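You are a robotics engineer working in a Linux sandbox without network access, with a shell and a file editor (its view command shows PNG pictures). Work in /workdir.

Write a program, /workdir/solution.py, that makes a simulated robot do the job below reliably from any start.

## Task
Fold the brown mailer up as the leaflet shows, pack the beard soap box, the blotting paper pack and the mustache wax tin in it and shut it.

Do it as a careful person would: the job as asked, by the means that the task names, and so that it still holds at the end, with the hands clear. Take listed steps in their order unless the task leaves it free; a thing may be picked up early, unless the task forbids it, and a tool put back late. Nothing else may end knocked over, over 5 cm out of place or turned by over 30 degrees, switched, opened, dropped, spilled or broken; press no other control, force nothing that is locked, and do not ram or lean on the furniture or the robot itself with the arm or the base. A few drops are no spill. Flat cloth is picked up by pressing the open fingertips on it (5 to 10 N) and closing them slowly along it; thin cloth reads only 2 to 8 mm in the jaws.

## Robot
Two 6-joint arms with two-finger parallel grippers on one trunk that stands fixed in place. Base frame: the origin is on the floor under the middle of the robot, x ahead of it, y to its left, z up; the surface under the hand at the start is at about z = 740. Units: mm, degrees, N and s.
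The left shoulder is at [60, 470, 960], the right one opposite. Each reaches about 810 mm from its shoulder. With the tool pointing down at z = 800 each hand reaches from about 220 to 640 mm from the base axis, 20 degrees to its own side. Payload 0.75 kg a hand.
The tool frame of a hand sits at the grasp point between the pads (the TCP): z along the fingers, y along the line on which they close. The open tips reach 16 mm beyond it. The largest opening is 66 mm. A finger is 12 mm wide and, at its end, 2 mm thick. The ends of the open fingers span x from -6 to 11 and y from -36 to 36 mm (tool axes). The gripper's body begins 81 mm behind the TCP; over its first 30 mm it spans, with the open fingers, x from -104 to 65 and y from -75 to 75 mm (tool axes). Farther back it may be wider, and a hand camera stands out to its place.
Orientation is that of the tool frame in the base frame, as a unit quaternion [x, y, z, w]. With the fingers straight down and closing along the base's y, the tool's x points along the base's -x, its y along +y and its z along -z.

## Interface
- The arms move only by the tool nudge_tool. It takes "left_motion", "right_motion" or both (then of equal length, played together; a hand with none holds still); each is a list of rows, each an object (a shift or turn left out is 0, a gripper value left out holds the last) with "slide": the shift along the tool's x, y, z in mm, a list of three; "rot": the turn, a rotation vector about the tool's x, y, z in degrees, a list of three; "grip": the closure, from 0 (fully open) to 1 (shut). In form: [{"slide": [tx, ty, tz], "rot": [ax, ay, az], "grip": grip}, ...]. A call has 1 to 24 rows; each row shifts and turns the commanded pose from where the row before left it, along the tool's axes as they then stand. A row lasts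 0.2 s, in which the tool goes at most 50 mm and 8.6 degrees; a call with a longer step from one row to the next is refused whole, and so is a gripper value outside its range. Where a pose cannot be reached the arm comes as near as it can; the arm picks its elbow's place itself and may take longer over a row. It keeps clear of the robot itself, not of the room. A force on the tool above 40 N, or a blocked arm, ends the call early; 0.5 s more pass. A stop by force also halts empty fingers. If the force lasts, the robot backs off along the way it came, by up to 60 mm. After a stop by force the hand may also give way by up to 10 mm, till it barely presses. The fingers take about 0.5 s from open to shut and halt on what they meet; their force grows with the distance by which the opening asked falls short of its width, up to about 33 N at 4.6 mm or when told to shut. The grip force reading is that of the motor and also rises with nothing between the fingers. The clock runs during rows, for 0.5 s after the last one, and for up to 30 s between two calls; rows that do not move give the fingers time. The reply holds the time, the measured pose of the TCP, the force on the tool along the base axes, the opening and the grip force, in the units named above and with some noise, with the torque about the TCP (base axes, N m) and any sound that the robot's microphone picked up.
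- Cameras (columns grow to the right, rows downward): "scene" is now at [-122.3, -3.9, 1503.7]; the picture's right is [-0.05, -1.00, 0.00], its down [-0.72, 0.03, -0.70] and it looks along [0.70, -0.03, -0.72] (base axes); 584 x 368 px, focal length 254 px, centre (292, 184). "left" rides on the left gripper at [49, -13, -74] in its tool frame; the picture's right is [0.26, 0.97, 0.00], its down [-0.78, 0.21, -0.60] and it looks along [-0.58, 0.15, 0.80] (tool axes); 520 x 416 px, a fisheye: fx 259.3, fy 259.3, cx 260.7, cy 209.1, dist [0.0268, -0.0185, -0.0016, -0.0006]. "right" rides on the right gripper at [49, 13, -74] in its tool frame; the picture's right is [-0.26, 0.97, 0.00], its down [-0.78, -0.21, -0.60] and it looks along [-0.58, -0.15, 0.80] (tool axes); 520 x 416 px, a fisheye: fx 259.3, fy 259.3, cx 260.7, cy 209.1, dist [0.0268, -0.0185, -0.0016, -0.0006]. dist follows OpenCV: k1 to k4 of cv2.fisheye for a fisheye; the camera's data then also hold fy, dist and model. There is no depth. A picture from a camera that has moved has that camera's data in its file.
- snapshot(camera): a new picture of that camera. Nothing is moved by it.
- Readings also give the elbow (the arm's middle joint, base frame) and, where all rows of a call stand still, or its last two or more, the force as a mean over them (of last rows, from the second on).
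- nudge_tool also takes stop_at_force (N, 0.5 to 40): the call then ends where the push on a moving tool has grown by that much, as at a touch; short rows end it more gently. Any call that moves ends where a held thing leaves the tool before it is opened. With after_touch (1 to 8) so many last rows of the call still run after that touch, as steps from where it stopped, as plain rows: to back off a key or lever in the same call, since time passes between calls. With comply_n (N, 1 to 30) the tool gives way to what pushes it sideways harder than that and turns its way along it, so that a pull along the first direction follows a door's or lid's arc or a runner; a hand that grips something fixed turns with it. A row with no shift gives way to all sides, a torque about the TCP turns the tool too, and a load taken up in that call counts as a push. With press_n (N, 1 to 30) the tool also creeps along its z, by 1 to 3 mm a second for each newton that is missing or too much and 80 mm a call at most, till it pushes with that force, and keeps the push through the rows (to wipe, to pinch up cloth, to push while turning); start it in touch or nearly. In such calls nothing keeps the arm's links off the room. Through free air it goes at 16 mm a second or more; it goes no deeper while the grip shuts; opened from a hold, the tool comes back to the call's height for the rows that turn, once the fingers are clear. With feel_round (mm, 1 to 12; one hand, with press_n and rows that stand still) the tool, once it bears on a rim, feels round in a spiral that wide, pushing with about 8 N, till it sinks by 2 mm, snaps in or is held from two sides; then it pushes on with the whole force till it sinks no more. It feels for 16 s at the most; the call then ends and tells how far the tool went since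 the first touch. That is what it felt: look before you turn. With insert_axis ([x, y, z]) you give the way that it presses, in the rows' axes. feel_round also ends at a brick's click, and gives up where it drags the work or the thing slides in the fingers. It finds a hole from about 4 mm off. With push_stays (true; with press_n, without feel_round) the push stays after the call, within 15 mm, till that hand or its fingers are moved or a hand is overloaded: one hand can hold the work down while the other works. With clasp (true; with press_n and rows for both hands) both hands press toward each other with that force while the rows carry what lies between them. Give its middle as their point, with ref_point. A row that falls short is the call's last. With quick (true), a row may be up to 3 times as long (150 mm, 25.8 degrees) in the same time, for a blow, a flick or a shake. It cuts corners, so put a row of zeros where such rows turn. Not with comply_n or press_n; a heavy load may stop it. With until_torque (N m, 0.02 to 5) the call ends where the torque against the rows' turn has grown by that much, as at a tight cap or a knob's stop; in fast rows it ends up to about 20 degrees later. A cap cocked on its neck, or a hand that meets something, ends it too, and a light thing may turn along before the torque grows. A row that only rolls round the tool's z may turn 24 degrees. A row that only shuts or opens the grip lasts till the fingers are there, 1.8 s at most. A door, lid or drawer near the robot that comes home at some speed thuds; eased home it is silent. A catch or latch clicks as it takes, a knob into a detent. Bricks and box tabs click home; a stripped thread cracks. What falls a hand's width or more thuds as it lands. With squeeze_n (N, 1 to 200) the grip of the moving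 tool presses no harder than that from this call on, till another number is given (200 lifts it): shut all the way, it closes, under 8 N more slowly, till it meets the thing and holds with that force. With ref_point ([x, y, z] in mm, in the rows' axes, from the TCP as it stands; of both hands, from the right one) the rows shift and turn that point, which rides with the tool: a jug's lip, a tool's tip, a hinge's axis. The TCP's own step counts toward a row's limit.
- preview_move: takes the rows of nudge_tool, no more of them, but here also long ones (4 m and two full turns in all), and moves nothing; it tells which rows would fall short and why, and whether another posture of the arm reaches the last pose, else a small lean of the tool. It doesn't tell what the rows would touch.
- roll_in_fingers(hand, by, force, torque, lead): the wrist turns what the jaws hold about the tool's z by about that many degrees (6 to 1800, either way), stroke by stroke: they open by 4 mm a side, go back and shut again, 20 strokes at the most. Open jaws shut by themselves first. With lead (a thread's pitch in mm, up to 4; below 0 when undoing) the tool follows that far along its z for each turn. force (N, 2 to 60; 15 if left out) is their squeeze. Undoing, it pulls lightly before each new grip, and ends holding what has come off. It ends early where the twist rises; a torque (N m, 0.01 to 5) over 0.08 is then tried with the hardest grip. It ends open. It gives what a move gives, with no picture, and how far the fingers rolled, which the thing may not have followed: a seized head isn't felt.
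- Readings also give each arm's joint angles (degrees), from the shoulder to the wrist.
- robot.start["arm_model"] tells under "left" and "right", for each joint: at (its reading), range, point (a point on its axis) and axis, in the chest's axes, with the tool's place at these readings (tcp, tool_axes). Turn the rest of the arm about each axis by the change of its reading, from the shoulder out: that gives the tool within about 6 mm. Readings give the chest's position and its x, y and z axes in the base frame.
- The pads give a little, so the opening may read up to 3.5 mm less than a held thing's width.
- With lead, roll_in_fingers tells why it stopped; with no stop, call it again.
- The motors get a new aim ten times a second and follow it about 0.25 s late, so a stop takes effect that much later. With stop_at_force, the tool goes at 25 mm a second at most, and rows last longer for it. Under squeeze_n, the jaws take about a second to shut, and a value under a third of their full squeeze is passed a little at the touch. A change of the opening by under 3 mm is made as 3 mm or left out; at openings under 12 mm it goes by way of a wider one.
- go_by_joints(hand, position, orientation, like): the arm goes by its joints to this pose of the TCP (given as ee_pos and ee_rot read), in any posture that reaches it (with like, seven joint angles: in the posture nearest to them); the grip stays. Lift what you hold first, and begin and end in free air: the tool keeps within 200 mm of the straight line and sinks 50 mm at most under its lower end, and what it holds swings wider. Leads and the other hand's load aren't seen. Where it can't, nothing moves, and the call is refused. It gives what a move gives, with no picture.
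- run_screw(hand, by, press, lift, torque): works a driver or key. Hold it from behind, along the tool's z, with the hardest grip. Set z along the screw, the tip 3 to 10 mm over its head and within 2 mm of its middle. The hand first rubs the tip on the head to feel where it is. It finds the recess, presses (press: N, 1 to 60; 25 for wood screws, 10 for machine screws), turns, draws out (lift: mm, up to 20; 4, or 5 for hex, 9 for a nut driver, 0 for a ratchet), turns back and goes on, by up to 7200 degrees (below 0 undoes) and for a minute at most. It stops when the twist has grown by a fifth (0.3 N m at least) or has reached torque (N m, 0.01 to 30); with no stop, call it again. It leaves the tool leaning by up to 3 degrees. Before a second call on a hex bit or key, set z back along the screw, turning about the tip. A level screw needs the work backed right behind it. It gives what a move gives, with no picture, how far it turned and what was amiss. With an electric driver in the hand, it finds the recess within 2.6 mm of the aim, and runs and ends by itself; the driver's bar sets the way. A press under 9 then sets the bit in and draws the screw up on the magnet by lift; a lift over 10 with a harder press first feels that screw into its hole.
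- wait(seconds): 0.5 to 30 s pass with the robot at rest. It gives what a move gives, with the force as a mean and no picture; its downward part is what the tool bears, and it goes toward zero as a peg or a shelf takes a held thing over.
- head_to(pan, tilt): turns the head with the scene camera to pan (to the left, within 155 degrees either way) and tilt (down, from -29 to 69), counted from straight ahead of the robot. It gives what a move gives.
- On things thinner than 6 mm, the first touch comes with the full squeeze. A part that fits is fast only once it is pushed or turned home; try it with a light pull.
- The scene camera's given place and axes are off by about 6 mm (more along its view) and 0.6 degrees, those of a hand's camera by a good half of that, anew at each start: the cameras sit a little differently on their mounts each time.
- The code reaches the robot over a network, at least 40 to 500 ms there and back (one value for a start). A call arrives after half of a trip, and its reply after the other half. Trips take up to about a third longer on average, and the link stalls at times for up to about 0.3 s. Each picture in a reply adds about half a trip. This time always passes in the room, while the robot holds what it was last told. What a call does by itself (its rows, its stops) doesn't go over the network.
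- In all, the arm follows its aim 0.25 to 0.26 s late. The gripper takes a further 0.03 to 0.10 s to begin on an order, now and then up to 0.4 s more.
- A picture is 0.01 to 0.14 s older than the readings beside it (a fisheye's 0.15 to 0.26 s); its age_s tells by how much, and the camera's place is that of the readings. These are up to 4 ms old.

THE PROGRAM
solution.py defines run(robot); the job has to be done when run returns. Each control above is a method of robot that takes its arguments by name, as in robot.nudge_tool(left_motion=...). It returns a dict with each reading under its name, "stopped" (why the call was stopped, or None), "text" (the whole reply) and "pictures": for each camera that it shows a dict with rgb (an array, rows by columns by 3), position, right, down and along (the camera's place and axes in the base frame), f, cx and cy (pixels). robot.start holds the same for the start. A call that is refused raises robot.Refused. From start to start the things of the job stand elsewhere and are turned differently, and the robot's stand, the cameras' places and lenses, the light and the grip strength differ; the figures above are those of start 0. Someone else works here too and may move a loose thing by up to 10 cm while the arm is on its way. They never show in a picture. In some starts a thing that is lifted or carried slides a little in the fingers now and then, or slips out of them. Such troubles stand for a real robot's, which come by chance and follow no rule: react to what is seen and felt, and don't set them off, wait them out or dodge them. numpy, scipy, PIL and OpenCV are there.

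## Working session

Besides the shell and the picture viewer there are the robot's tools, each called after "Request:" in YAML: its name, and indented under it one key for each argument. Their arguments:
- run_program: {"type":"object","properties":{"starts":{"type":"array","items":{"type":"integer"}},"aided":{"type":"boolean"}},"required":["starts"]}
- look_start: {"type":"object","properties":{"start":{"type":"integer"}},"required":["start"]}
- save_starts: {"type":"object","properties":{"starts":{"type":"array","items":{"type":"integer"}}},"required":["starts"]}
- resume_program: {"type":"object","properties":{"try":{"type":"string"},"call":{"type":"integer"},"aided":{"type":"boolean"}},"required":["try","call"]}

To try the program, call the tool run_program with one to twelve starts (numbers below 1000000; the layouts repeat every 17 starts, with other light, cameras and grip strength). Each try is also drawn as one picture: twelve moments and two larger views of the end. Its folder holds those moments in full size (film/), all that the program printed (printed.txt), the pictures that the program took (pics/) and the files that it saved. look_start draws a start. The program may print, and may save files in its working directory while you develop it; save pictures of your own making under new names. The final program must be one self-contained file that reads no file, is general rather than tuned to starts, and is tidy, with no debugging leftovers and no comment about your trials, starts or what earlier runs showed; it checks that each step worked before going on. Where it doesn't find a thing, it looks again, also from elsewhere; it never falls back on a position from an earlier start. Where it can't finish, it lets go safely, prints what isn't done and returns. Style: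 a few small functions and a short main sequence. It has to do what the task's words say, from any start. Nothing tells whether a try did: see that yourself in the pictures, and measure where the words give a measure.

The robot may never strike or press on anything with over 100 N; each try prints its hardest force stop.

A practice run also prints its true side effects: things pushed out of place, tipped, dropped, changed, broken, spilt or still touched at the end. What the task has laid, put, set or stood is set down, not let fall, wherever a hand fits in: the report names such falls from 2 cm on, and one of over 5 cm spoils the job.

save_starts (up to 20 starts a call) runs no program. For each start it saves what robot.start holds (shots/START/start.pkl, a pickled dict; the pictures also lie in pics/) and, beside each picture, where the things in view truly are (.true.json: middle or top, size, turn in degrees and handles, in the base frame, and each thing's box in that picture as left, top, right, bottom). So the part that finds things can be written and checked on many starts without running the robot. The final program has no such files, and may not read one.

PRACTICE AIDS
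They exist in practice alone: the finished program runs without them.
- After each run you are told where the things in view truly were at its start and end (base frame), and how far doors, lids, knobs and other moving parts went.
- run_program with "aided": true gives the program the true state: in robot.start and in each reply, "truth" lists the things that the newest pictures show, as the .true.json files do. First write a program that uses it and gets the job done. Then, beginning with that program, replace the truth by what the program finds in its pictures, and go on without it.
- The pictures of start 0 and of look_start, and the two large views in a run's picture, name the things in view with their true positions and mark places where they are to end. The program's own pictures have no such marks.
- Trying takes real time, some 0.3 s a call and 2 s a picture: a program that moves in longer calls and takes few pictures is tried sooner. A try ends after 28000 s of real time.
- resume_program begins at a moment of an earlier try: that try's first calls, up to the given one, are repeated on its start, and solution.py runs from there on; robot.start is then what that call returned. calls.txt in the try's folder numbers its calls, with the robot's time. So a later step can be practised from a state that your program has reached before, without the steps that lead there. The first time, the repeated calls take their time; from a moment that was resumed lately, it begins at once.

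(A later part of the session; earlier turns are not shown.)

```bash
cd /workdir; cat src/00_head.py src/10_kin.py src/30_model.py src/40_vision.py
```

```text
"""Fold a roll-end mailer with two hands, pack three things in it and shut it."""
import re
from contextlib import contextmanager

import cv2
import numpy as np
from scipy.ndimage import map_coordinates
from scipy.optimize import least_squares
from scipy.spatial.transform import Rotation

TABLE = 740.0
SIDE = {"left": 1, "right": -1}
OTHER = {"left": "right", "right": "left"}
UP = np.array([0.0, 0.0, 1.0])


class Unfinished(Exception):
    """A step could not be done."""


# ---------------------------------------------------------------- geometry

def turn(axis, degrees):
    x, y, z = np.asarray(axis, float) / np.linalg.norm(axis)
    k = np.array([[0, -z, y], [z, 0, -x], [-y, x, 0]])
    a = np.radians(degrees)
    return np.eye(3) + np.sin(a) * k + (1 - np.cos(a)) * k @ k


def rx(a):
    return turn((1, 0, 0), a)


def ry(a):
    return turn((0, 1, 0), a)


def rz(a):
    return turn((0, 0, 1), a)


def pose(rot=None, pos=(0, 0, 0)):
    t = np.eye(4)
    t[:3, :3] = np.eye(3) if rot is None else rot
    t[:3, 3] = pos
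    return t


def inv(t):
    return pose(t[:3, :3].T, -t[:3, :3].T @ t[:3, 3])


def apply(t, points):
    return np.asarray(points, float) @ t[:3, :3].T + t[:3, 3]


def rotvec(rot):
    return Rotation.from_matrix(rot).as_rotvec(degrees=True)


def small_pose(x):
    """The pose of a shift x[:3] and a rotation vector x[3:]."""
    return pose(Rotation.from_rotvec(x[3:], degrees=True).as_matrix(), x[:3])


def unit(v):
    v = np.asarray(v, float)
    return v / (np.linalg.norm(v, axis=-1, keepdims=True) + 1e-12)


def wrap(degrees):
    return (degrees + 180) % 360 - 180


# ---------------------------------------------------------------- arm kinematics

UPPER_ARM = np.array([59.55, 0.0, 300.0])
FOREARM = 300.0
HAND = 199.8
RANGE = np.array([[-173, -102, 15, -173, -103, -173], [173, 69, 176, 173, 124, 173]])


def shoulder(hand):
    return np.array([60.0, 470.0 * SIDE[hand], 960.0])


def chain(hand, q):
    """A point on each joint's axis, the axes, and the tool's pose."""
    s, p0 = SIDE[hand], shoulder(hand)
    r0 = rz(-s * q[0])
    r1 = r0 @ ry(q[1])
    r2 = r1 @ ry(q[2] - 90)
    r3 = r2 @ rx(-s * q[3])
    r4 = r3 @ ry(q[4])
    r5 = r4 @ rx(-s * q[5])
    p1 = p0 + r1 @ UPPER_ARM
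    p2 = p1 + r2[:, 0] * FOREARM
    axes = [-s * UP, r0[:, 1], r1[:, 1], -s * r2[:, 0], r3[:, 1], -s * r4[:, 0]]
    tool = pose(r5 @ ry(90), p2 + r5[:, 0] * HAND)
    return np.array([p0, p0, p1, p2, p2, p2]), np.array(axes), tool


def forward(hand, q):
    return chain(hand, q)[2]


def inverse(hand, tool):
    """The joint angles for a tool pose, elbow up and wrist bent down."""
    s = SIDE[hand]
    w = tool[:3, 3] - tool[:3, 2] * HAND - shoulder(hand)
    upper, r = np.linalg.norm(UPPER_ARM), np.hypot(w[0], w[1])
    d = min(np.hypot(r, w[2]), upper + FOREARM - 0.01)
    rise = np.arctan2(w[2], r) + np.arccos((upper ** 2 + d * d - FOREARM ** 2) / (2 * upper * d))
    heading = np.degrees(np.arctan2(w[1], w[0]))
    lean = np.degrees(np.arctan2(UPPER_ARM[2], UPPER_ARM[0]) - rise)
    dip = -np.degrees(np.arctan2(w[2] - upper * np.sin(rise), r - upper * np.cos(rise)))
    m = (rz(heading) @ ry(dip)).T @ tool[:3, :3] @ ry(-90)
    roll, bend, twist = np.degrees([np.arctan2(m[1, 0], -m[2, 0]), np.arccos(np.clip(m[0, 0], -1, 1)),
                                    np.arctan2(m[0, 1], m[0, 2])])
    return wrap(np.array([-s * heading, lean, dip - lean + 90, -s * roll, bend, -s * twist]))


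def torques(hand, q, point, force):
    """The joint torques (N m) of a force at a point of the hand."""
    points, axes, tool = chain(hand, q)
    return np.cross(axes, apply(tool, point) - points) @ np.asarray(force, float) / 1000


def room(hand, tool):
    """How far a tool pose is from the limits of the arm, roughly in degrees."""
    q, reach = inverse(hand, tool), np.linalg.norm(apply(tool, (0, 0, -HAND)) - shoulder(hand))
    return min((592 - reach) / 2, 2 * (66 - q[1]), q[2] - 22, 168 - abs(q[3]), q[4] - 20, 120 - q[4], 166 - abs(q[5]))


# ---------------------------------------------------------------- the mailer's shape
# The mailer's frame lies in the middle of its floor: u (x) toward the lid, v (y) to the left.

CARD = 2.8
FLOOR_U, FLOOR_V, WALL = 56.5, 93.3, 62.9
EAR_V, WING_V, LID = 89.9, 81.9, 109.6


def both_sides(half):
    return half + [(u, -v) for u, v in reversed(half)]


def flat_panels():
    """name: (parent, a point of the hinge, its axis, the outline in the flat blank)."""
    panels = {
        "floor": (None, (0, 0), (0, 1), [(-56.5, 93.3), (56.5, 93.3), (56.5, -93.3), (-56.5, -93.3)]),
        "front": ("floor", (-FLOOR_U, 0), (0, 1),
                  both_sides([(-109.4, 0.1), (-112.3, 7.1), (-119.4, 10), (-119.4, 89.9), (-56.5, 89.9)])),
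        "back": ("floor", (FLOOR_U, 0), (0, -1), both_sides([(119.4, 89.9), (56.5, 89.9)])),
        "lid": ("back", (119.4, 0), (0, -1), both_sides([(229, 81.9), (119.4, 81.9)])),
        "tuck": ("lid", (229, 0), (0, -1),
                 both_sides([(286.5, 59), (284.5, 68), (278, 75), (268, 77.3), (229, 77.3)])),
    }
    ear = [(60, 89.9), (60.3, 138.5), (63.5, 142), (102, 142), (116, 117.5), (117.3, 89.9)]
    wing = [(121.5, 81.9), (125.3, 96), (135, 110), (150, 124), (168.5, 135.8), (204.5, 135.8), (224, 81.9)]
    for hand, s in SIDE.items():
        for name, parent, v, outline in (
                ("outer", "floor", FLOOR_V, [(-58.3, 93.3), (-58.3, 156.2), (58.3, 156.2), (58.3, 93.3)]),
                ("top", hand + " outer", 156.2, [(-54.3, 156.2), (-54.3, 163.1), (54.3, 163.1), (54.3, 156.2)]),
                ("inner", hand + " top", 163.1, [(-54.2, 163.1), (-51.2, 225.3), (51.2, 225.3), (54.2, 163.1)]),
                ("front ear", "front", EAR_V, [(-a, b) for a, b in ear]),
                ("back ear", "back", EAR_V, ear),
                ("wing", "lid", WING_V, wing)):
            panels[f"{hand} {name}"] = (parent, (0, s * v), (s, 0), [(a, s * b) for a, b in outline])
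    return panels


PANELS = flat_panels()
NAMES = list(PANELS)
HINGES = NAMES[1:]
CORNERS = [np.array([(u, v, 0) for u, v in PANELS[name][3]]) for name in NAMES]
SLOTS = [[(a * u, s * v) for u, v in ((18, 84.2), (42.3, 84.2), (42.3, 89), (18, 89))]
         for a in (1, -1) for s in (1, -1)]


def fold(angles):
    """The pose of each panel (flat coordinates to the mailer's frame) at these hinge angles."""
    poses = {"floor": np.eye(4)}
    for name in HINGES:
        parent, point, axis, _ = PANELS[name]
        rot, point = turn((*axis, 0), angles.get(name, 0)), np.array([*point, 0.0])
        poses[name] = poses[parent] @ pose(rot, point - rot @ point)
    return poses


def panel_map():
    """The flat blank as a picture of panel numbers, a pixel to half a millimetre."""
    image = np.full((1000, 1200), 255, np.uint8)
    for k, outline in [(k, PANELS[n][3]) for k, n in enumerate(NAMES)] + [(255, s) for s in SLOTS]:
        cv2.fillPoly(image, [np.round((np.array(outline) + (300, 250)) * 16).astype(np.int32)], k, shift=3)
    return image


PANEL_MAP = panel_map()


def panel_at(points):
    cols, rows = np.round((points[..., :2] + (300, 250)) * 2).astype(int).T
    return PANEL_MAP[np.clip(rows, 0, 999), np.clip(cols, 0, 1199)].T


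def depths(k, panel, origin, rays):
    """How far each ray goes before it meets panel number k at this pose."""
    back = inv(panel)
    o, d = apply(back, origin), rays @ back[:3, :3].T
    t = np.clip((np.sign(o[2]) * CARD / 2 - o[2]) / (d[:, 2] + 1e-12), -1, 2000)
    return np.where((t > 0) & (panel_at(o + d * t[:, None]) == k), t, np.inf)


def nearest(distances):
    """The number of the first panel on each ray (255: none)."""
    return np.where(np.isfinite(np.min(distances, 0)), np.argmin(distances, 0), 255)


def cast(poses, origin, rays):
    return nearest([depths(k, poses[name], origin, rays) for k, name in enumerate(NAMES)])


def edge_samples(step=4.0):
    """Points on the cut edges and creases: panel, place, outward direction, and the panel beyond."""
    rows = []
    for k, outline in [(k, PANELS[n][3]) for k, n in enumerate(NAMES)] + [(0, s) for s in SLOTS]:
        outline = np.array(outline, float)
        for a, b in zip(outline, np.roll(outline, -1, 0)):
            length = np.linalg.norm(b - a)
            normal = unit([b[1] - a[1], a[0] - b[0]])
            if panel_at((a + b) / 2 + normal * 1.2) == k:
                normal = -normal
            count = int((length - 2) / step)
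            for t in (np.arange(count) + 1) / (count + 1):
                point = a + (b - a) * t
                rows.append((k, *point, *normal, panel_at(point + normal)))
    rows = np.array(rows)
    flat = np.zeros((len(rows), 1))
    return rows[:, 0].astype(int), np.hstack([rows[:, 1:3], flat]), np.hstack([rows[:, 3:5], flat]), rows[:, 5]


EDGE_PANEL, EDGE_POINT, EDGE_OUT, EDGE_BEYOND = edge_samples()


# ---------------------------------------------------------------- pictures

class Picture:
    """A camera picture with its lens model."""

    def __init__(self, data):
        axes = np.array([data["right"], data["down"], data["along"]]).T
        self.pose = pose(Rotation.from_matrix(axes).as_matrix(), data["position"])
        self.focal = np.array([data["f"], data.get("fy", data["f"])])
        self.centre = np.array([data["cx"], data["cy"]])
        self.dist = data.get("dist") if data.get("model") == "fisheye" else None
        self.rgb = cv2.GaussianBlur(data["rgb"].astype(np.float32), (0, 0), 0.6)
        soft = cv2.GaussianBlur(self.rgb, (0, 0), 0.8) + 4
        self.warmth = np.log(soft[..., 0] / soft[..., 2])
        self.light = soft.max(2)
        self.white = np.percentile(self.light, 90)
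        self.dark = self.light < 0.36 * self.white
        tint = np.log(soft[..., ::2] / soft[..., 1:2]) @ (1, 1j)
        self.tint = tint - np.mean(tint[self.light >= 0.98 * self.white])

    def bent(self, angle):
        return angle * np.polyval([*self.dist[::-1], 1], angle * angle)

    def project(self, points):
        """Pixels of points given in the camera's frame."""
        if self.dist is None:
            scale = 1 / np.maximum(points[..., 2], 1e-3)
        else:
            r = np.hypot(points[..., 0], points[..., 1]) + 1e-9
            scale = self.bent(np.minimum(np.arctan2(r, points[..., 2]), 1.5)) / r
        return self.centre + self.focal * points[..., :2] * scale[..., None]

    def rays(self, pixels):
        xy = (np.asarray(pixels, float) - self.centre) / self.focal
        if self.dist is None:
            return unit(np.concatenate([xy, np.ones_like(xy[..., :1])], -1))
        r = np.linalg.norm(xy, axis=-1, keepdims=True) + 1e-9
        angle = np.minimum(r, 1.4)
        for _ in range(5):
            angle = np.minimum(angle + r - self.bent(angle), 1.5)
        return np.concatenate([xy / r * np.sin(angle), np.cos(angle)], -1)

    def coloured(self, hue, strength=0.09):
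        """The pixels of a hue: a direction in the plane of log(red / green) and log(blue / green)."""
        tint = self.tint * np.exp(-1j * np.radians(hue))
        return (tint.real > strength) & (np.abs(tint.imag) < 0.5 * tint.real) & (self.light > 0.15 * self.white)

    def inside(self, pixels, margin=4):
        size = np.array(self.dark.shape[::-1])
        return np.all((pixels > margin) & (pixels < size - 1 - margin), -1)


def sample(image, pixels):
    return map_coordinates(image, [pixels[..., 1], pixels[..., 0]], order=1, mode="nearest", output=np.float32)


def profiles(image, pixels, normals, offsets, spread=1.0):
    """The image along each normal, averaged over three parallel lines."""
    line = pixels[:, None] + normals[:, None] * offsets[None, :, None]
    along = (normals[:, ::-1] * (1, -1))[:, None] * spread
    return sum(sample(image, line + k * along) for k in (-1, 0, 1)) / 3


def best_peak(score, offsets, reach):
    """The offset and height of each row's best local maximum, nearer ones preferred."""
    peak = np.zeros_like(score, bool)
    peak[:, 1:-1] = (score[:, 1:-1] >= score[:, :-2]) & (score[:, 1:-1] > score[:, 2:])
    peak &= np.abs(offsets) <= reach
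    k = np.argmax(np.where(peak, score * (1 - 0.5 * (offsets / reach) ** 2), -1), 1).clip(1, len(offsets) - 2)
    rows = np.arange(len(score))
    a, b, c = score[rows, k - 1], score[rows, k], score[rows, k + 1]
    shift = np.clip(0.5 * (c - a) / np.maximum(2 * b - a - c, 1e-9), -0.5, 0.5)
    return offsets[k] + shift * (offsets[1] - offsets[0]), np.where(peak[rows, k], b, 0)


def visible_edges(picture, camera, angles):
    """The edge samples that the camera (its pose in the mailer's frame) should see."""
    poses = fold(angles)
    to_camera = np.array([inv(camera) @ poses[n] for n in NAMES])[EDGE_PANEL]
    rot, shift = to_camera[:, :3, :3], to_camera[:, :3, 3]

    def pixels(points):
        return picture.project(np.einsum("nij,nj->ni", rot, points) + shift)

    eye = -np.einsum("nji,nj->ni", rot, shift) - EDGE_POINT
    face = np.sign(eye[:, 2:]) * UP * CARD / 2
    flat = np.array([abs(angles.get(n, 0)) < 12 and "top" not in n and "inner" not in n for n in NAMES])
    crease = (EDGE_BEYOND < EDGE_PANEL) & flat[EDGE_PANEL]
    cut_seen = (np.sum(eye * EDGE_OUT, 1) > 0) & ~crease
    points = EDGE_POINT + np.where(cut_seen[:, None], -face, face)
    at = pixels(points)
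    tangent = unit(pixels(points + np.cross(UP, EDGE_OUT)) - at)
    normals = tangent[:, ::-1] * (1, -1)
    inner = pixels(EDGE_POINT + face - 2 * EDGE_OUT)
    normals *= np.sign(np.sum(normals * (at - inner), 1))[:, None]
    own, beyond, farther = (cast(poses, camera[:3, 3], picture.rays(p) @ camera[:3, :3].T)
                            for p in (inner, at + 1.5 * normals, at + 4 * normals))
    slant = np.abs(unit(eye)[:, 2])
    seen = picture.inside(at) & (own == EDGE_PANEL) & (slant > 0.12)
    rim = ~crease & (beyond == 255) & ((farther == 255) | (EDGE_PANEL == 0))
    keep = seen & (rim | crease & (eye[:, 2] > 0) & (slant > 0.3))
    width = np.linalg.norm(pixels(points + 4 * EDGE_OUT) - at, axis=1)
    return dict(panel=EDGE_PANEL[keep], point=points[keep], at=at[keep], normal=normals[keep],
                crease=crease[keep], width=width[keep])


def match_edges(picture, edges, reach):
    """Where the picture shows each edge sample: its offset along the normal, and a weight."""
    at, normals, crease = edges["at"], edges["normal"], edges["crease"]
    offsets = np.arange(-reach - 1, reach + 1.1, 0.5)

    def line(image, shift, spread=1.0):
        return profiles(image, at + normals * np.reshape(shift, (-1, 1)), normals, offsets, spread)

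    blue, green = picture.rgb[..., 2], picture.rgb[..., 1]
    inner, outer = line(picture.warmth, -3.5), line(picture.warmth, 2.0)
    clear = (line(picture.light, -4) > 0.3 * picture.white) & (line(picture.light, 2.5) > 0.36 * picture.white)
    step = (line(blue, 0.75) - line(blue, -0.75)) / picture.white * (inner - outer > 0.12) * clear
    width = np.clip(edges["width"], 2, 12)
    left, middle, right = line(green, -width, 3), (line(green, -width / 4, 3) + line(green, width / 4, 3)) / 2, line(green, width, 3)
    ridge = ((np.minimum(left, right) + (left + right) / 2) / 2 - middle) / (middle + 1)
    ridge *= (middle > 0.33 * picture.white) & (np.abs(left - right) < 0.15 * middle) & (ridge < 0.25)
    found, height = best_peak(np.where(crease[:, None], ridge, step), offsets, reach)
    weight = np.where(crease, (height > 0.03) * np.minimum(1.0, 3 / width), height > 0.04)
    return found, weight


def fit_mailer(picture, predict, mean, cov, reaches=(20, 12, 7, 4, 3)):
    """Fit the unknowns x of predict(x) -> (camera pose, hinge angles) to the mailer's edges.

    Returns x, its covariance, the edge samples and which of them agree."""
    x, prior = np.array(mean, float), np.linalg.inv(cov)
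    for reach in reaches:
        edges = visible_edges(picture, *predict(x))
        found, weight = match_edges(picture, edges, reach)

        def offsets(x):
            camera, angles = predict(x)
            poses = fold(angles)
            t = np.array([inv(camera) @ poses[n] for n in NAMES])[edges["panel"]]
            at = picture.project(np.einsum("nij,nj->ni", t[:, :3, :3], edges["point"]) + t[:, :3, 3])
            return np.sum((at - edges["at"]) * edges["normal"], 1)

        start, dx = offsets(x), np.zeros(len(x))
        slope = np.array([(offsets(x + d) - start) / 0.01 for d in np.eye(len(x)) * 0.01]).T
        for scale in np.geomspace(reach, max(reach / 5, 0.8), 6):
            miss = found - slope @ dx
            w = (weight / (1 + (miss / scale) ** 2)) ** 2 / max(2.0, scale) ** 2
            information = slope.T @ (slope * w[:, None]) + prior
            dx = np.linalg.solve(information, slope.T @ (w * found) - prior @ (x - mean))
        x = x + dx
    edges["miss"] = found - slope @ dx
    edges["agree"] = (weight > 0) & (np.abs(edges["miss"]) < 1.5)
    edges["hidden"] = sample(picture.dark.astype(np.float32), edges["at"] + 2 * edges["normal"]) > 0
    return x, np.linalg.inv(information), edges
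```

```bash
cd /workdir; cat src/50_belief.py src/52_survey.py src/55_things.py
```

```text
# ---------------------------------------------------------------- calibration and tracking

# Corners of a finger's outline: tool x, distance outward from its gripping face, tool z.
FINGER_CORNERS = np.array([[-10.92, 2.57, -10.4], [-1.52, 0.01, 16.12], [7.59, 0.14, 16.39],
                           [8.1, 1.84, 16.78], [13.12, 12.31, -7.87]])
MOUNT_SPREAD = np.array([2.5, 2.5, 3.5, 0.3, 0.3, 0.3])
GOOD_FIT = 0.45


def camera_mount(hand):
    s = SIDE[hand]
    axes = np.array([[0.256 * s, 0.9667, 0], [-0.7756, 0.2055 * s, -0.5969], [-0.577, 0.1528 * s, 0.8023]]).T
    return pose(Rotation.from_matrix(axes).as_matrix(), [48.55, -13.0 * s, -73.8])


def fit_fingers(picture, hand, gap):
    """How a hand's camera really sits on its mount, from the outline of the open fingers."""
    points, tangents = [], []
    for sign in (1, -1):
        corners = (FINGER_CORNERS + (0, gap / 2, 0)) * (1, sign, 1)
        for a, b in corners[[(0, 1), (1, 2), (3, 4)]]:
            points += list(np.linspace(0.85 * a + 0.15 * b, 0.15 * a + 0.85 * b, 8))
            tangents += [unit(b - a) * sign] * 8

    def pixels(x, shift=0):
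        return picture.project(apply(inv(camera_mount(hand) @ small_pose(x)), np.array(points) + shift))

    x, prior, red = np.zeros(6), np.diag(MOUNT_SPREAD ** -2), picture.rgb[..., 0]
    for reach in (26, 16, 10, 5, 3, 2):
        at, offsets = pixels(x), np.arange(-reach - 1, reach + 1.1, 0.5)
        normals = unit(pixels(x, tangents) - at)[:, ::-1] * (1, -1)
        step = profiles(red, at + 0.75 * normals, normals, offsets) - profiles(red, at - 0.75 * normals, normals, offsets)
        step *= profiles(picture.light, at - 3 * normals, normals, offsets) < 0.4 * picture.white
        found, height = best_peak(step / picture.white, offsets, reach)
        slope = np.array([np.sum((pixels(x + d) - at) * normals, 1) / 0.01 for d in np.eye(6) * 0.01]).T
        dx = np.zeros(6)
        for scale in np.geomspace(reach, max(reach / 4, 0.6), 5):
            w = (height > 0.06) / (1 + ((found - slope @ dx) / scale) ** 2) / max(1.0, scale) ** 2
            information = slope.T @ (slope * w[:, None]) + prior
            dx = np.linalg.solve(information, slope.T @ (w * found) - prior @ x)
        x = x + dx
    return x, np.linalg.inv(information), np.mean((height > 0.06) & (np.abs(found) < 1))


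class Belief:
    """A Kalman estimate of the arms' and cameras' errors and of the mailer's pose and hinge angles."""

    JOINTS = {"left": slice(0, 6), "right": slice(6, 12)}
    BASE = {"left": slice(12, 18), "right": slice(18, 24)}
    CAMERA = {"left": slice(24, 30), "right": slice(30, 36), "scene": slice(36, 42)}
    JITTER, BOX, PLACE = slice(42, 48), slice(48, 54), [48, 49, 53]
    HINGE = {name: 54 + k for k, name in enumerate(HINGES)}

    def __init__(self):
        self.x, self.locked = np.zeros(54 + len(HINGES)), {}
        self.cov = np.diag(np.concatenate([
            [1.0, 0.5, 0.6, 2.5, 1.2, 2.5] * 2, [3, 3, 1.5, 0.3, 0.3, 0.05] * 2, MOUNT_SPREAD, MOUNT_SPREAD,
            [5, 5, 8, 0.6, 0.6, 0.6], [1] * 6, [20, 20, 0.05, 0.02, 0.02, 4], [0.05] * len(HINGES)]) ** 2)

    def reset(self, part, mean, spread):
        """Forget what was known of a part of the state."""
        index = np.atleast_1d(np.arange(len(self.x))[part])
        self.cov[index, :] = self.cov[:, index] = 0
        self.cov[np.ix_(index, index)] = spread if np.ndim(spread) == 2 else np.diag(np.ones(len(index)) * np.square(spread))
        self.x[part] = mean

    def loosen(self, shift, degrees):
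        """The mailer may have slid and turned by about so much."""
        self.cov[self.BOX, self.BOX] += np.diag(np.square([shift, shift, 0, 0, 0, degrees]))

    def expect(self, angles, spread):
        for name, angle in angles.items():
            self.reset(self.HINGE[name], angle, spread)

    def angles(self, x=None):
        x = self.x if x is None else x
        return {name: x[k] for name, k in self.HINGE.items()}

    def place(self):
        """The mailer's x, y and heading."""
        return self.x[self.PLACE]

    def near(self, place, shift, degrees):
        x, y, heading = self.place() - place
        return np.hypot(x, y) < shift and abs(heading) < degrees

    def box(self, x=None):
        b = (self.x if x is None else x)[self.BOX]
        return pose(rz(b[5]) @ rx(b[3]) @ ry(b[4]), b[:3] + (TABLE + CARD / 2) * UP)

    def base(self, hand, x):
        return pose(None, shoulder(hand)) @ small_pose(x[self.BASE[hand]]) @ pose(None, -shoulder(hand))

    def tool(self, hand, q, x=None):
        """Where the tool truly is at these joint readings."""
        x = self.x if x is None else x
        return self.base(hand, x) @ forward(hand, q + x[self.JOINTS[hand]])

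    def joints(self, hand, tool):
        """The joint readings at which the tool truly is there."""
        return inverse(hand, inv(self.base(hand, self.x)) @ tool) - self.x[self.JOINTS[hand]]

    def camera_model(self, name, picture):
        """The camera's true pose as a function of the state."""
        if name == "scene":
            return lambda x: picture.pose @ small_pose(x[self.CAMERA[name]])
        mount = camera_mount(name)
        q = inverse(name, picture.pose @ inv(mount))
        return lambda x: self.tool(name, q, x) @ small_pose(x[self.JITTER]) @ mount @ small_pose(x[self.CAMERA[name]])

    def camera(self, name, picture):
        return self.camera_model(name, picture)(self.x)

    def update(self, name, picture, reaches):
        """Take in a picture of the mailer. Returns the share of the expected edges that it shows."""
        self.reset(self.JITTER, 0, [0.5, 0.5, 0.4, 0.12, 0.12, 0.12])
        camera = self.camera_model(name, picture)
        x, cov, edges = fit_mailer(picture, lambda x: (inv(self.box(x)) @ camera(x), self.angles(x)),
                                   self.x, self.cov, reaches)
        share = edges["agree"].sum() / ((~edges["hidden"]).sum() + 10)
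        self.edges = edges
        if share > GOOD_FIT:
            self.x, self.cov = x, (cov + cov.T) / 2
        return share


def box_at(place):
    return pose(rz(place[2]), (place[0], place[1], TABLE + CARD / 2))


def table_view(picture, camera, xs, ys, z=TABLE):
    """The pixels at which a grid of places at height z is seen."""
    grid = np.stack(np.meshgrid(xs, ys, [z], indexing="ij"), -1)[:, :, 0]
    return picture.project(apply(inv(camera), grid))


def find_blank(picture, camera):
    """The flat blank's x, y and heading, by matching its outline with the brown patch on the table."""
    cell = 4.0
    xs, ys = np.arange(-200, 900, cell), np.arange(-700, 700, cell)
    pixels = table_view(picture, camera, xs, ys)
    warmth = sample(picture.warmth, pixels)
    usable = picture.inside(pixels) & (sample(picture.light, pixels) > 0.4 * picture.white)
    usable &= ((xs > 200) & (xs < 700))[:, None]
    brown = np.abs(warmth - np.percentile(warmth[usable], 40) - 0.45) < 0.24
    evidence = np.where(usable, np.where(brown, 1, -1), 0).astype(np.float32)
    span = np.arange(-80, 81) * cell
    grid = np.stack(np.meshgrid(span, span, [0], indexing="ij"), -1)[:, :, 0]
    best = (-np.inf,)
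    for heading in range(-70, 71, 2):
        shape = (panel_at(grid @ rz(heading)) != 255).astype(np.float32)
        score = cv2.matchTemplate(evidence, shape, cv2.TM_CCORR) / shape.sum()
        i, j = np.unravel_index(score.argmax(), score.shape)
        best = max(best, (score[i, j], xs[i + 80], ys[j + 80], heading))
    return best[1:] if best[0] > 0.35 else None


class Glimpse:
    """A picture as a grid of rays, to compare with guesses at the mailer's place and folds."""

    def __init__(self, picture, camera, step):
        rows, cols = np.mgrid[step:picture.dark.shape[0]:step, step:picture.dark.shape[1]:step].reshape(2, -1)
        card = picture.coloured(-55, 0.2)[rows, cols]
        self.origin, rays = camera[:3, 3], picture.rays(np.c_[cols, rows]) @ camera[:3, :3].T
        near = np.linalg.norm(np.cross(rays, (350, 0, TABLE) - self.origin), axis=1) < 400
        keep = near & (card | ~picture.dark[rows, cols])
        self.rays, self.card, self.shade = rays[keep], card[keep], np.log(picture.light[rows, cols])[keep]
        self.known = {}

    def misfit(self, poses):
        """Low where the panels cover what is brown, nothing else, and each is of one shade."""
        keys = [(k, panel.tobytes()) for k, panel in enumerate(poses)]
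        self.known = {key: self.known[key] if key in self.known else depths(key[0], panel, self.origin, self.rays)
                      for key, panel in zip(keys, poses)}
        label = nearest(list(self.known.values()))
        covered = self.card & (label < 255)
        panel, shade = label[covered], self.shade[covered]
        mean = np.bincount(panel, shade) / np.maximum(np.bincount(panel), 1)
        return np.sum(label < 255) - 2 * covered.sum() + 0.8 * np.minimum(((shade - mean[panel]) / 0.3) ** 2, 1).sum()


def search(glimpses, place, before, goal):
    """The place and hinge angles that suit the pictures best. Only the hinges of the goal may have changed."""
    def misfit(guess):
        place, angles = guess
        poses = [box_at(place) @ panel for panel in fold(angles).values()]
        if min(apply(panel, corners)[:, 2].min() for panel, corners in zip(poses, CORNERS)) < TABLE - 4:
            return np.inf
        surprise = sum(min(abs(angles[name] - goal[name]), 20) for name in goal)
        return sum(glimpse.misfit(poses) for glimpse in glimpses) + 0.5 * surprise

    def slide(place, angles, scale):
        steps = np.vstack([np.zeros(3), np.diag((1, 1, 0.4)), -np.diag((1, 1, 0.4))]) * scale
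        for _ in range(8):
            last, (place, angles) = place, min(((place + step, angles) for step in steps), key=misfit)
            if np.all(place == last):
                break
        return place, angles

    def bend(place, angles, reach, step):
        for name in goal:
            tried = angles[name] + np.arange(-reach, reach + 1, step)
            tried = tried[(tried > min(before[name], goal[name]) - 30) & (tried < max(goal[name], 90) + 3)]
            place, angles = min(((place, {**angles, name: a}) for a in (angles[name], *tried)), key=misfit)
        return place, angles

    def refine(place, angles):
        for scale in (32, 16, 8, 4):
            place, angles = slide(place, angles, scale)
        place, angles = bend(place, angles, 132, 12)
        for scale in (8, 4, 2):
            place, angles = bend(*slide(place, angles, scale), scale, scale)
        return place, angles

    starts = [(place, {**before, **goal})]
    if goal:
        starts.append(min((bend(place, angles, 132, 12) for angles in (before, {**before, **goal})), key=misfit))
    return min((refine(*start) for start in starts), key=misfit)


def interpret(belief, pictures, goal):
    """Bring the belief up to date with some pictures, after a step that should have led to these hinge angles."""
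    glimpses = [Glimpse(p, belief.camera(name, p), 2 if name == "scene" else 5) for name, p in pictures.items()]
    place, angles = search(glimpses, belief.place(), belief.angles(), goal)
    belief.reset(belief.PLACE, place, (4, 4, 2))
    for name, angle in angles.items():
        loose = name in goal or abs(angle) > 5 or name == "lid" and angles["back"] > 5
        belief.reset(belief.HINGE[name], angle, 2 if loose else 0.05)
    belief.expect(belief.locked, 0.3)
    return [belief.update(name, p, (4, 3, 2) if name == "scene" else (7, 4, 3)) for name, p in pictures.items()]


def survey(rig, goal=None):
    """Look at the mailer from the head and from each hand that is free. A poor fit puts every fold in doubt."""
    cameras = ["scene"] + [name for name, hand in rig.hands.items() if not hand.busy]
    rig.pictures = {name: rig.picture(name) for name in cameras}
    shares = interpret(rig.belief, rig.pictures, goal or {})
    if np.mean(shares) < GOOD_FIT:
        folds = {name: angle for name, angle in rig.belief.angles().items() if abs(angle) > 5}
        shares = interpret(rig.belief, rig.pictures, {**folds, **(goal or {})})
    return shares


# ---------------------------------------------------------------- the things to pack

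SOAP, PAPER, TIN = "beard soap box", "blotting paper pack", "mustache wax tin"
SIZE = {SOAP: (66, 42, 20), PAPER: (62, 38, 18), TIN: (41, 41, 19)}
HUE = {SOAP: -130, PAPER: 22, TIN: 124}
COMPASS = np.array([rz(a)[:2, 0] for a in range(0, 360, 15)])


class Sighting:
    """A thing as it lies: the middle of its foot, the heading of its length, and its length, width and height."""

    def __init__(self, name, size, place, heading):
        self.name, self.size, self.place, self.heading = name, size, np.array(place, float), heading

    def corners(self):
        round_ = self.size[0] == self.size[1]
        foot = COMPASS if round_ else np.array([(1, 1), (1, 0), (1, -1), (-1, -1), (-1, 0), (-1, 1)])
        points = [(*(p * self.size[:2] / 2), z) for p in foot for z in (0, self.size[2])]
        return apply(pose(rz(self.heading), self.place), points)


def patches(picture, camera, name, level, pale=False):
    """The patches of a thing's colour that could be it: where each lies, its pixels, and mm to a pixel there."""
    mask = picture.coloured(HUE[name], 0.04 if pale or picture.white > 250 else 0.09)
    mask = cv2.morphologyEx(mask.astype(np.uint8), cv2.MORPH_CLOSE, np.ones((3, 3)))
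    for contour in cv2.findContours(mask, cv2.RETR_EXTERNAL, cv2.CHAIN_APPROX_NONE)[0]:
        pixels = contour[:, 0].astype(float)
        ray = camera[:3, :3] @ picture.rays(pixels.mean(0))
        distance = (level + 10 - camera[2, 3]) / min(ray[2], -1e-3)
        place, scale = camera[:3, 3] + distance * ray - 10 * UP, distance / picture.focal[0]
        if 250 < cv2.contourArea(contour) * scale ** 2 < 8000 and 130 < place[0] < 800 and abs(place[1]) < 620:
            yield place, pixels, scale


def find_thing(picture, camera, name, pale):
    """The thing's outline fitted to the patch of its colour, which glare makes pale; None unless all of it shows."""
    length, width, height = SIZE[name]
    lies = [(length, width, height)] + [(length, height, width), (width, height, length)] * (name != TIN)
    best, lowest = None, np.inf
    for place, pixels, scale in patches(picture, camera, name, TABLE, pale):
        extent = (pixels @ COMPASS.T).max(0) + 0.4

        def misfit(x, size):
            corners = Sighting(name, size, (x[0], x[1], TABLE), x[2]).corners()
            return (picture.project(apply(inv(camera), corners)) @ COMPASS.T).max(0) - extent

        for size in lies:
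            headings = sorted(range(0, 180, 15), key=lambda a: np.std(misfit([*place[:2], a], size)))
            fit = least_squares(misfit, [*place[:2], headings[0]], args=(size,), x_scale=(1, 1, 3), max_nfev=12)
            miss = np.sqrt(np.mean(fit.fun ** 2)) * scale / (1.2 + scale) * (1 if size == lies[0] else 2)
            if miss < min(lowest, 1.3):
                best, lowest = Sighting(name, size, (*fit.x[:2], TABLE), fit.x[2]), miss
                best.miss = miss
    return best
```

```bash
cd /workdir; cat src/60_rig.py src/65_hand.py src/70_setup.py
```

```text
# ---------------------------------------------------------------- moving the arms

TIP = np.array([3.0, 0.0, 16.2])
OPENING = 66.0
STIFFNESS = np.radians([70.0, 265.0, 220.0, 28.0, 70.0, 10.0])
FRICTION = np.array([0.13, 0.85, 0.48, 0.14, 0.2, 0.22])
SAG = np.array([[0, 0, 0, 0], [-0.28, 2.33, 0.34, -0.17], [0, -0.34, 1.39, 0.25],
                [0, 0, 1.52, 1.38], [0, 0, -1.45, 0.82], [0, 0, 0, 1.04]])


def sag(hand, q):
    """How far its own weight pulls each joint from its aim."""
    points, axes, tool = chain(hand, q)
    masses = [points[2], points[3], tool[:3, 3], apply(tool, (-100, 0, 0))]
    return sum(SAG[:, k] * (np.cross(axes, m - points) @ -UP) / 1000 for k, m in enumerate(masses))


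class Way:
    """A waypoint: the tool's true pose, the opening, and the force with which the fingertips push."""

    def __init__(self, tool, gap=0.0, force=(0, 0, 0)):
        self.tool, self.gap, self.force = tool, gap, np.array(force, float)

    def toward(self, other, t):
        rot = self.tool[:3, :3] @ Rotation.from_rotvec(t * rotvec(self.tool[:3, :3].T @ other.tool[:3, :3]), degrees=True).as_matrix()
        tip = (1 - t) * apply(self.tool, TIP) + t * apply(other.tool, TIP)
        return Way(pose(rot, tip - rot @ TIP), (1 - t) * self.gap + t * other.gap, (1 - t) * self.force + t * other.force)

    def shifted(self, shift, gap=None, force=(0, 0, 0)):
        return Way(pose(None, shift) @ self.tool, self.gap if gap is None else gap, force)


class Arm:
    """What one arm was last told, and how to make its soft joints go where they should."""

    def __init__(self, hand, belief, reply):
        self.hand, self.belief = hand, belief
        self.read(reply)
        self.restart(self.resting(), OPENING)

    def resting(self):
        """The command that holds the arm where it is, which is what a stop leaves it with."""
        return forward(self.hand, self.q - sag(self.hand, self.q))

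    def restart(self, command, gap):
        self.command, self.way = command, Way(self.tool(), gap)
        self.aim, self.heading, self.trim = self.q.copy(), np.zeros(6), np.zeros(6)

    def read(self, reply):
        rot = Rotation.from_quat(reply[self.hand + "_ee_rot"]).as_matrix()
        self.reading = pose(rot, reply[self.hand + "_ee_pos"])
        self.q = inverse(self.hand, self.reading)
        self.gap = reply[self.hand + "_finger_gap"]
        self.force = np.array(reply[self.hand + "_ft_force"])

    def tool(self):
        return self.belief.tool(self.hand, self.q)

    def tip(self, finger=0):
        return apply(self.tool(), TIP + (0, finger * self.gap / 2, 0))

    def plan(self, way):
        """The command for a waypoint, with the joints' sag, friction and give allowed for."""
        q = self.belief.joints(self.hand, way.tool)
        moved = np.abs(q - self.aim) > 0.04
        self.heading = np.where(moved, np.sign(q - self.aim), self.heading)
        self.aim, self.way = np.where(moved, q, self.aim), way
        push = torques(self.hand, q, TIP, way.force) / STIFFNESS
        command = forward(self.hand, np.clip(q - sag(self.hand, q) + FRICTION * self.heading + self.trim + push, *RANGE))
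        return command, float(np.clip(1 - way.gap / OPENING, 0, 1))


def split(step, grip, count):
    """One step as so many rows."""
    spin, rows = rotvec(step[:3, :3]) / count, []
    for k in range(count):
        slide = Rotation.from_rotvec(-k * spin, degrees=True).apply(step[:3, 3] / count)
        rows.append({"slide": slide.tolist(), "rot": spin.tolist(), "grip": grip})
    return rows


class Rig:
    """Both arms, the cameras and what is known of the mailer."""

    def __init__(self, robot):
        self.robot, self.belief = robot, Belief()
        self.arms = {hand: Arm(hand, self.belief, robot.start) for hand in SIDE}
        self.hands = {hand: Hand(self, hand) for hand in SIDE}
        self.clicks, self.carrying, self.close_looks = 0, None, {}

    def listen(self, reply):
        self.clicks += reply.get("heard", "").count("click")
        return reply

    def take(self, reply):
        self.reply = self.listen(reply)
        for arm in self.arms.values():
            arm.read(reply)

    def move(self, paths, step=20.0):
        """Take each hand named through its waypoints, at most `step` mm in a row."""
        plan = []
        for ways in zip(*paths.values()):
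            starts = [self.arms[hand].way for hand in paths]
            count = max(self.row_count(a, b, step) for a, b in zip(starts, ways))
            for t in np.arange(1, count + 1) / count:
                plan.append({hand: self.arms[hand].plan(a.toward(b, t)) for hand, a, b in zip(paths, starts, ways)})
        for _ in range(4):
            plan = self.play(plan)
            if not plan:
                return
        raise Unfinished("a move was stopped again and again")

    def play(self, plan):
        """Send commands as rows. Returns those that are left when a thing has slid off the fingers."""
        rows, origin = {hand: [] for hand in plan[0]}, []
        for k, commands in enumerate(plan):
            steps = {hand: inv(self.arms[hand].command) @ command for hand, (command, _) in commands.items()}
            parts = 1 + int(max(max(np.linalg.norm(s[:3, 3]) / 48, np.linalg.norm(rotvec(s[:3, :3])) / 8.3) for s in steps.values()))
            origin += [k] * parts
            for hand, (command, grip) in commands.items():
                rows[hand] += split(steps[hand], grip, parts)
                self.arms[hand].command = command
        size = int(np.ceil(len(origin) / np.ceil(len(origin) / 24)))
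        for k in range(0, len(origin), size):
            self.take(self.robot.nudge_tool(**{hand + "_motion": r[k:k + size] for hand, r in rows.items()}))
            short = max(map(float, re.findall(r"short by ([\d.]+) mm", self.reply["text"])), default=0)
            stop = self.reply["stopped"] or "out of reach" * (short > 10)
            if "left the tool" in stop and not self.carrying:
                for hand in rows:
                    self.arms[hand].command = self.arms[hand].resting()
                return plan[origin[k + int(re.search(r"row (\d+)", stop).group(1)) - 1]:]
            if stop:
                for hand in rows:
                    self.arms[hand].restart(self.arms[hand].resting(), self.arms[hand].way.gap)
                raise Unfinished(f"a move was stopped: {stop}")
        return []

    @staticmethod
    def row_count(a, b, step):
        shift = np.linalg.norm(apply(a.tool, TIP) - apply(b.tool, TIP))
        spin = np.linalg.norm(rotvec(a.tool[:3, :3].T @ b.tool[:3, :3]))
        return 1 + int(max(shift / step, spin / min(7, 0.6 * step), np.linalg.norm(a.force - b.force) / 3))

    def go(self, hand, *ways, step=20.0):
        self.move({hand: list(ways)}, step)

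    def settle(self, hand, tolerance=0.7):
        """Work off what is left between a free hand and its waypoint."""
        arm = self.arms[hand]
        for _ in range(3):
            if np.linalg.norm(arm.tip() - apply(arm.way.tool, TIP)) < tolerance:
                break
            miss = self.belief.joints(hand, arm.way.tool) - arm.q
            arm.trim += np.where(miss * arm.heading > 0, 0.7, 0.4) * miss
            arm.aim = arm.q.copy()
            self.go(hand, arm.way, arm.way)

    def jump(self, hand, tool):
        """A long move in free air, by the joints."""
        arm = self.arms[hand]
        q = self.belief.joints(hand, tool)
        arm.command = forward(hand, q - sag(hand, q))
        self.take(self.robot.go_by_joints(hand=hand, position=arm.command[:3, 3].tolist(),
                                          orientation=Rotation.from_matrix(arm.command[:3, :3]).as_quat().tolist(),
                                          like=np.insert(q, 2, 0).tolist()))
        arm.restart(arm.command, arm.way.gap)

    def swing(self, hand, way):
        """A move in free air, straight in the joints."""
        start, end = (self.belief.joints(hand, w.tool) for w in (self.arms[hand].way, way))
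        self.arms[hand].trim[:] = 0
        count = 1 + int(max(np.abs(end - start) * (2, 2, 2, 1, 1, 1)) / 7)
        self.go(hand, *[Way(self.belief.tool(hand, q), way.gap) for q in np.linspace(start, end, count + 1)[1:]], step=45)

    def feel(self, hand, way, force, reach=12.0, step=0.7):
        """Creep down from a waypoint until something pushes back with that force."""
        arm = self.arms[hand]
        self.go(hand, way.shifted(2 * UP), way, step=3)
        idle = min(arm.force[2], 4.0)
        for depth in np.arange(step, reach, step):
            self.go(hand, way.shifted(-depth * UP))
            if arm.force[2] - idle > force:
                return
        raise Unfinished("a fingertip met nothing where it should have")

    def press(self, hand, force):
        """Bear down with a hand that touches, until it reads about that force."""
        arm = self.arms[hand]
        for _ in range(5):
            if abs(arm.force[2] - force) < 2:
                break
            self.go(hand, arm.way.shifted(0 * UP, force=arm.way.force - 0.5 * (force - arm.force[2]) * UP))

    def grip(self, hand, gap):
        """Move the fingers alone. Returns the opening that they reach."""
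        arm = self.arms[hand]
        arm.way = arm.way.shifted(0 * UP, gap, arm.way.force)
        self.take(self.robot.nudge_tool(**{hand + "_motion": [{"grip": 1 - gap / OPENING}]}))
        return arm.gap

    def pause(self, seconds):
        self.take(self.robot.wait(seconds=seconds))

    def picture(self, camera):
        return Picture(self.listen(self.robot.snapshot(camera=camera))["pictures"][camera])

    def look(self, camera, reaches=(12, 7, 4, 3)):
        return self.belief.update(camera, self.picture(camera), reaches)


def attitude(heading, lean=0.0, toward=0.0):
    """The tool pointing down with the camera's side toward `heading`, its wrist then leant toward an azimuth."""
    return turn(rz(toward) @ (0, 1, 0), lean) @ rz(heading + 180) @ ry(180)


def at(rot, point, gap=0.0, finger=0, force=(0, 0, 0)):
    """The waypoint with the middle between the fingertips (or one of them: +1, -1) at a point."""
    return Way(pose(rot, np.asarray(point, float) - rot @ (TIP + (0, finger * gap / 2, 0))), gap, force)


def home(hand):
    """Over the things beside the mailer."""
    return at(attitude(180), (350, 330 * SIDE[hand], 1000), OPENING)


def post(hand):
    """Beside the mailer, with the camera on it."""
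    s = SIDE[hand]
    return at(attitude(90 * s, 30, 90 * s), (345, 10 + 215 * s, 970), OPENING)


class Hand:
    """An arm at work on the mailer. Places are given as for the left hand, in the mailer's frame.

    A stance is the heading of the hand's camera side, the wrist's lean and the azimuth that it leans to."""

    def __init__(self, rig, name):
        self.rig, self.name, self.arm, self.side = rig, name, rig.arms[name], SIDE[name]
        self.mirror = np.array([1, self.side, 1])
        self.busy, self.way_out = False, None

    def way(self, point, stance, gap=0.0, finger=0, force=(0, 0, 0)):
        box, (heading, lean, toward) = self.rig.belief.box(), stance
        rot = box[:3, :3] @ attitude(heading * self.side, lean, toward * self.side)
        return at(rot, apply(box, point * self.mirror), gap, finger * self.side, self.along(force))

    def along(self, vector):
        return self.rig.belief.box()[:3, :3] @ (vector * self.mirror)

    def squared(self, heading, lean, toward):
        """The stance that stays the same to the robot however the mailer is turned."""
        askew = self.side * self.rig.belief.place()[2]
        return heading - askew, lean, toward - askew

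    def tip(self, finger=0):
        return apply(inv(self.rig.belief.box()), self.arm.tip(finger * self.side)) * self.mirror

    def angles(self):
        """The hinge angles, named as for the left hand."""
        swap = {self.name: "left", OTHER[self.name]: "right"}
        return {" ".join(swap.get(word, word) for word in name.split()): angle
                for name, angle in self.rig.belief.angles().items()}

    def spot(self, panel, point, angles):
        """Where a point of a panel, given in the flat blank, lies at these hinge angles."""
        return apply(fold(angles)[panel], point)

    def go(self, *ways, step=12.0):
        self.rig.go(self.name, *ways, step=step)

    def shift(self, vector, gap=None, step=20.0):
        self.go(self.arm.way.shifted(self.along(vector), gap), step=step)

    def swing(self, way):
        self.busy, self.way_out = True, None
        self.rig.swing(self.name, way)

    def leave(self, *shifts):
        """Stop pushing, let go and withdraw: by these shifts, the way it came, or back along the fingers."""
        self.shift((0, 0, 0))
        if self.arm.gap > self.arm.way.gap + 1.5:
            self.rig.grip(self.name, min(max(self.arm.gap + 8, 36), OPENING))
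        for vector in shifts or self.way_out or ():
            self.shift(vector, step=np.linalg.norm(vector) / 4 + 2)
        if not shifts and not self.way_out:
            back = -50 * self.arm.way.tool[:3, 2]
            self.go(self.arm.way.shifted(back), self.arm.way.shifted(back + 50 * UP))
        self.rig.swing(self.name, post(self.name))
        self.rig.jump(self.name, post(self.name).tool)
        self.busy = False

    def land(self, point, stance, force, above=(0, 0, 60), height=1.4, reach=12.0):
        """Press down on a place of the card with the shut fingertips."""
        point = np.array([*point, height + 5.6])
        self.swing(self.way(point + above, stance))
        self.go(self.way(point + 4 * UP, stance), step=20)
        self.way_out = (0, 0, 10), above
        self.rig.feel(self.name, self.way(point, stance), 2.0, reach)
        self.rig.press(self.name, force)

    def hold(self, point, stance, force, above=(0, 0, 60), height=1.4):
        self.land(point, stance, force, above, height)
        survey(self.rig)
        if np.linalg.norm(self.tip()[:2] - point) > 14:
            raise Unfinished("the mailer is not under the holding hand")

    def hold_ridge(self):
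        self.hold((-25, 89), (0, 45, 90), 16, (0, 30, 50), 64.5)

    def clamp(self, force=10.0, place=36.0, lean=20.0):
        """Take the standing front wall between the fingers, bring the mailer to the bench and bear down on it."""
        belief, way = self.rig.belief, self.way(np.array([-FLOOR_U, place, 33]), (-90, lean, 90), 44)
        self.swing(way.shifted(self.along((-45, 10, 75))))
        self.go(way.shifted(self.along((-14, 0, 42))), way)
        self.way_out = (-12, 5, 45), (-35, 10, 35)
        self.rig.settle(self.name, 1.5)
        if not 0.8 < self.rig.grip(self.name, 0) < 6:
            raise Unfinished("the front wall is not between the fingers")
        if not belief.near(BENCH, 12, 4):
            start = belief.box()
            belief.x[belief.PLACE] = BENCH
            self.go(Way(belief.box() @ inv(start) @ self.arm.way.tool), step=8)
        self.rig.press(self.name, force)
        survey(self.rig)


# ---------------------------------------------------------------- finding the mailer

def find_mailer(rig):
    """Find the flat blank from the head, turning it if need be."""
    belief = rig.belief
    for pan, tilt in ((0, 55), (12, 48), (-12, 62), (0, 55)):
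        rig.take(rig.robot.head_to(pan=pan, tilt=tilt))
        scene = rig.picture("scene")
        place = find_blank(scene, belief.camera("scene", scene))
        if place is not None:
            belief.reset(belief.PLACE, place, (20, 20, 4))
            if belief.update("scene", scene, (7, 4, 3, 2)) > GOOD_FIT:
                return
    raise Unfinished("the mailer is nowhere to be seen")


def calibrate(rig):
    """Learn how the cameras sit and how the joints misread, from the fingers and from several views of the blank."""
    belief = rig.belief
    for hand in SIDE:
        rig.jump(hand, home(hand).tool)
        belief.reset(belief.CAMERA[hand], *fit_fingers(rig.picture(hand), hand, rig.arms[hand].gap)[:2])
    find_mailer(rig)
    views = (180, 20, 90, (0, 40, 130)), (90, 35, 90, (10, 120, 90)), (150, 25, 30, (60, 20, 110))
    for hand, s in SIDE.items():
        good = 0
        for heading, lean, toward, shift in 2 * views:
            point = belief.box()[:3, 3] + np.multiply(shift, (1, s, 1))
            way = at(attitude(heading * s, lean, toward * s), np.maximum(point, (290, -np.inf, 0)), OPENING)
            while np.linalg.norm(apply(way.tool, (0, 0, -HAND)) - shoulder(hand)) > 570:
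                way = way.shifted((-3, 10 * s, 0))
            rig.go(hand, way, way, step=40)
            if rig.look(hand, (28, 20, 12, 7, 4, 3)) > GOOD_FIT:
                good += 1
            else:
                say('view failed', hand, heading)
                rig.go(hand, home(hand), step=40)
                find_mailer(rig)
            if good == 3:
                break
        rig.go(hand, home(hand), step=40)
```

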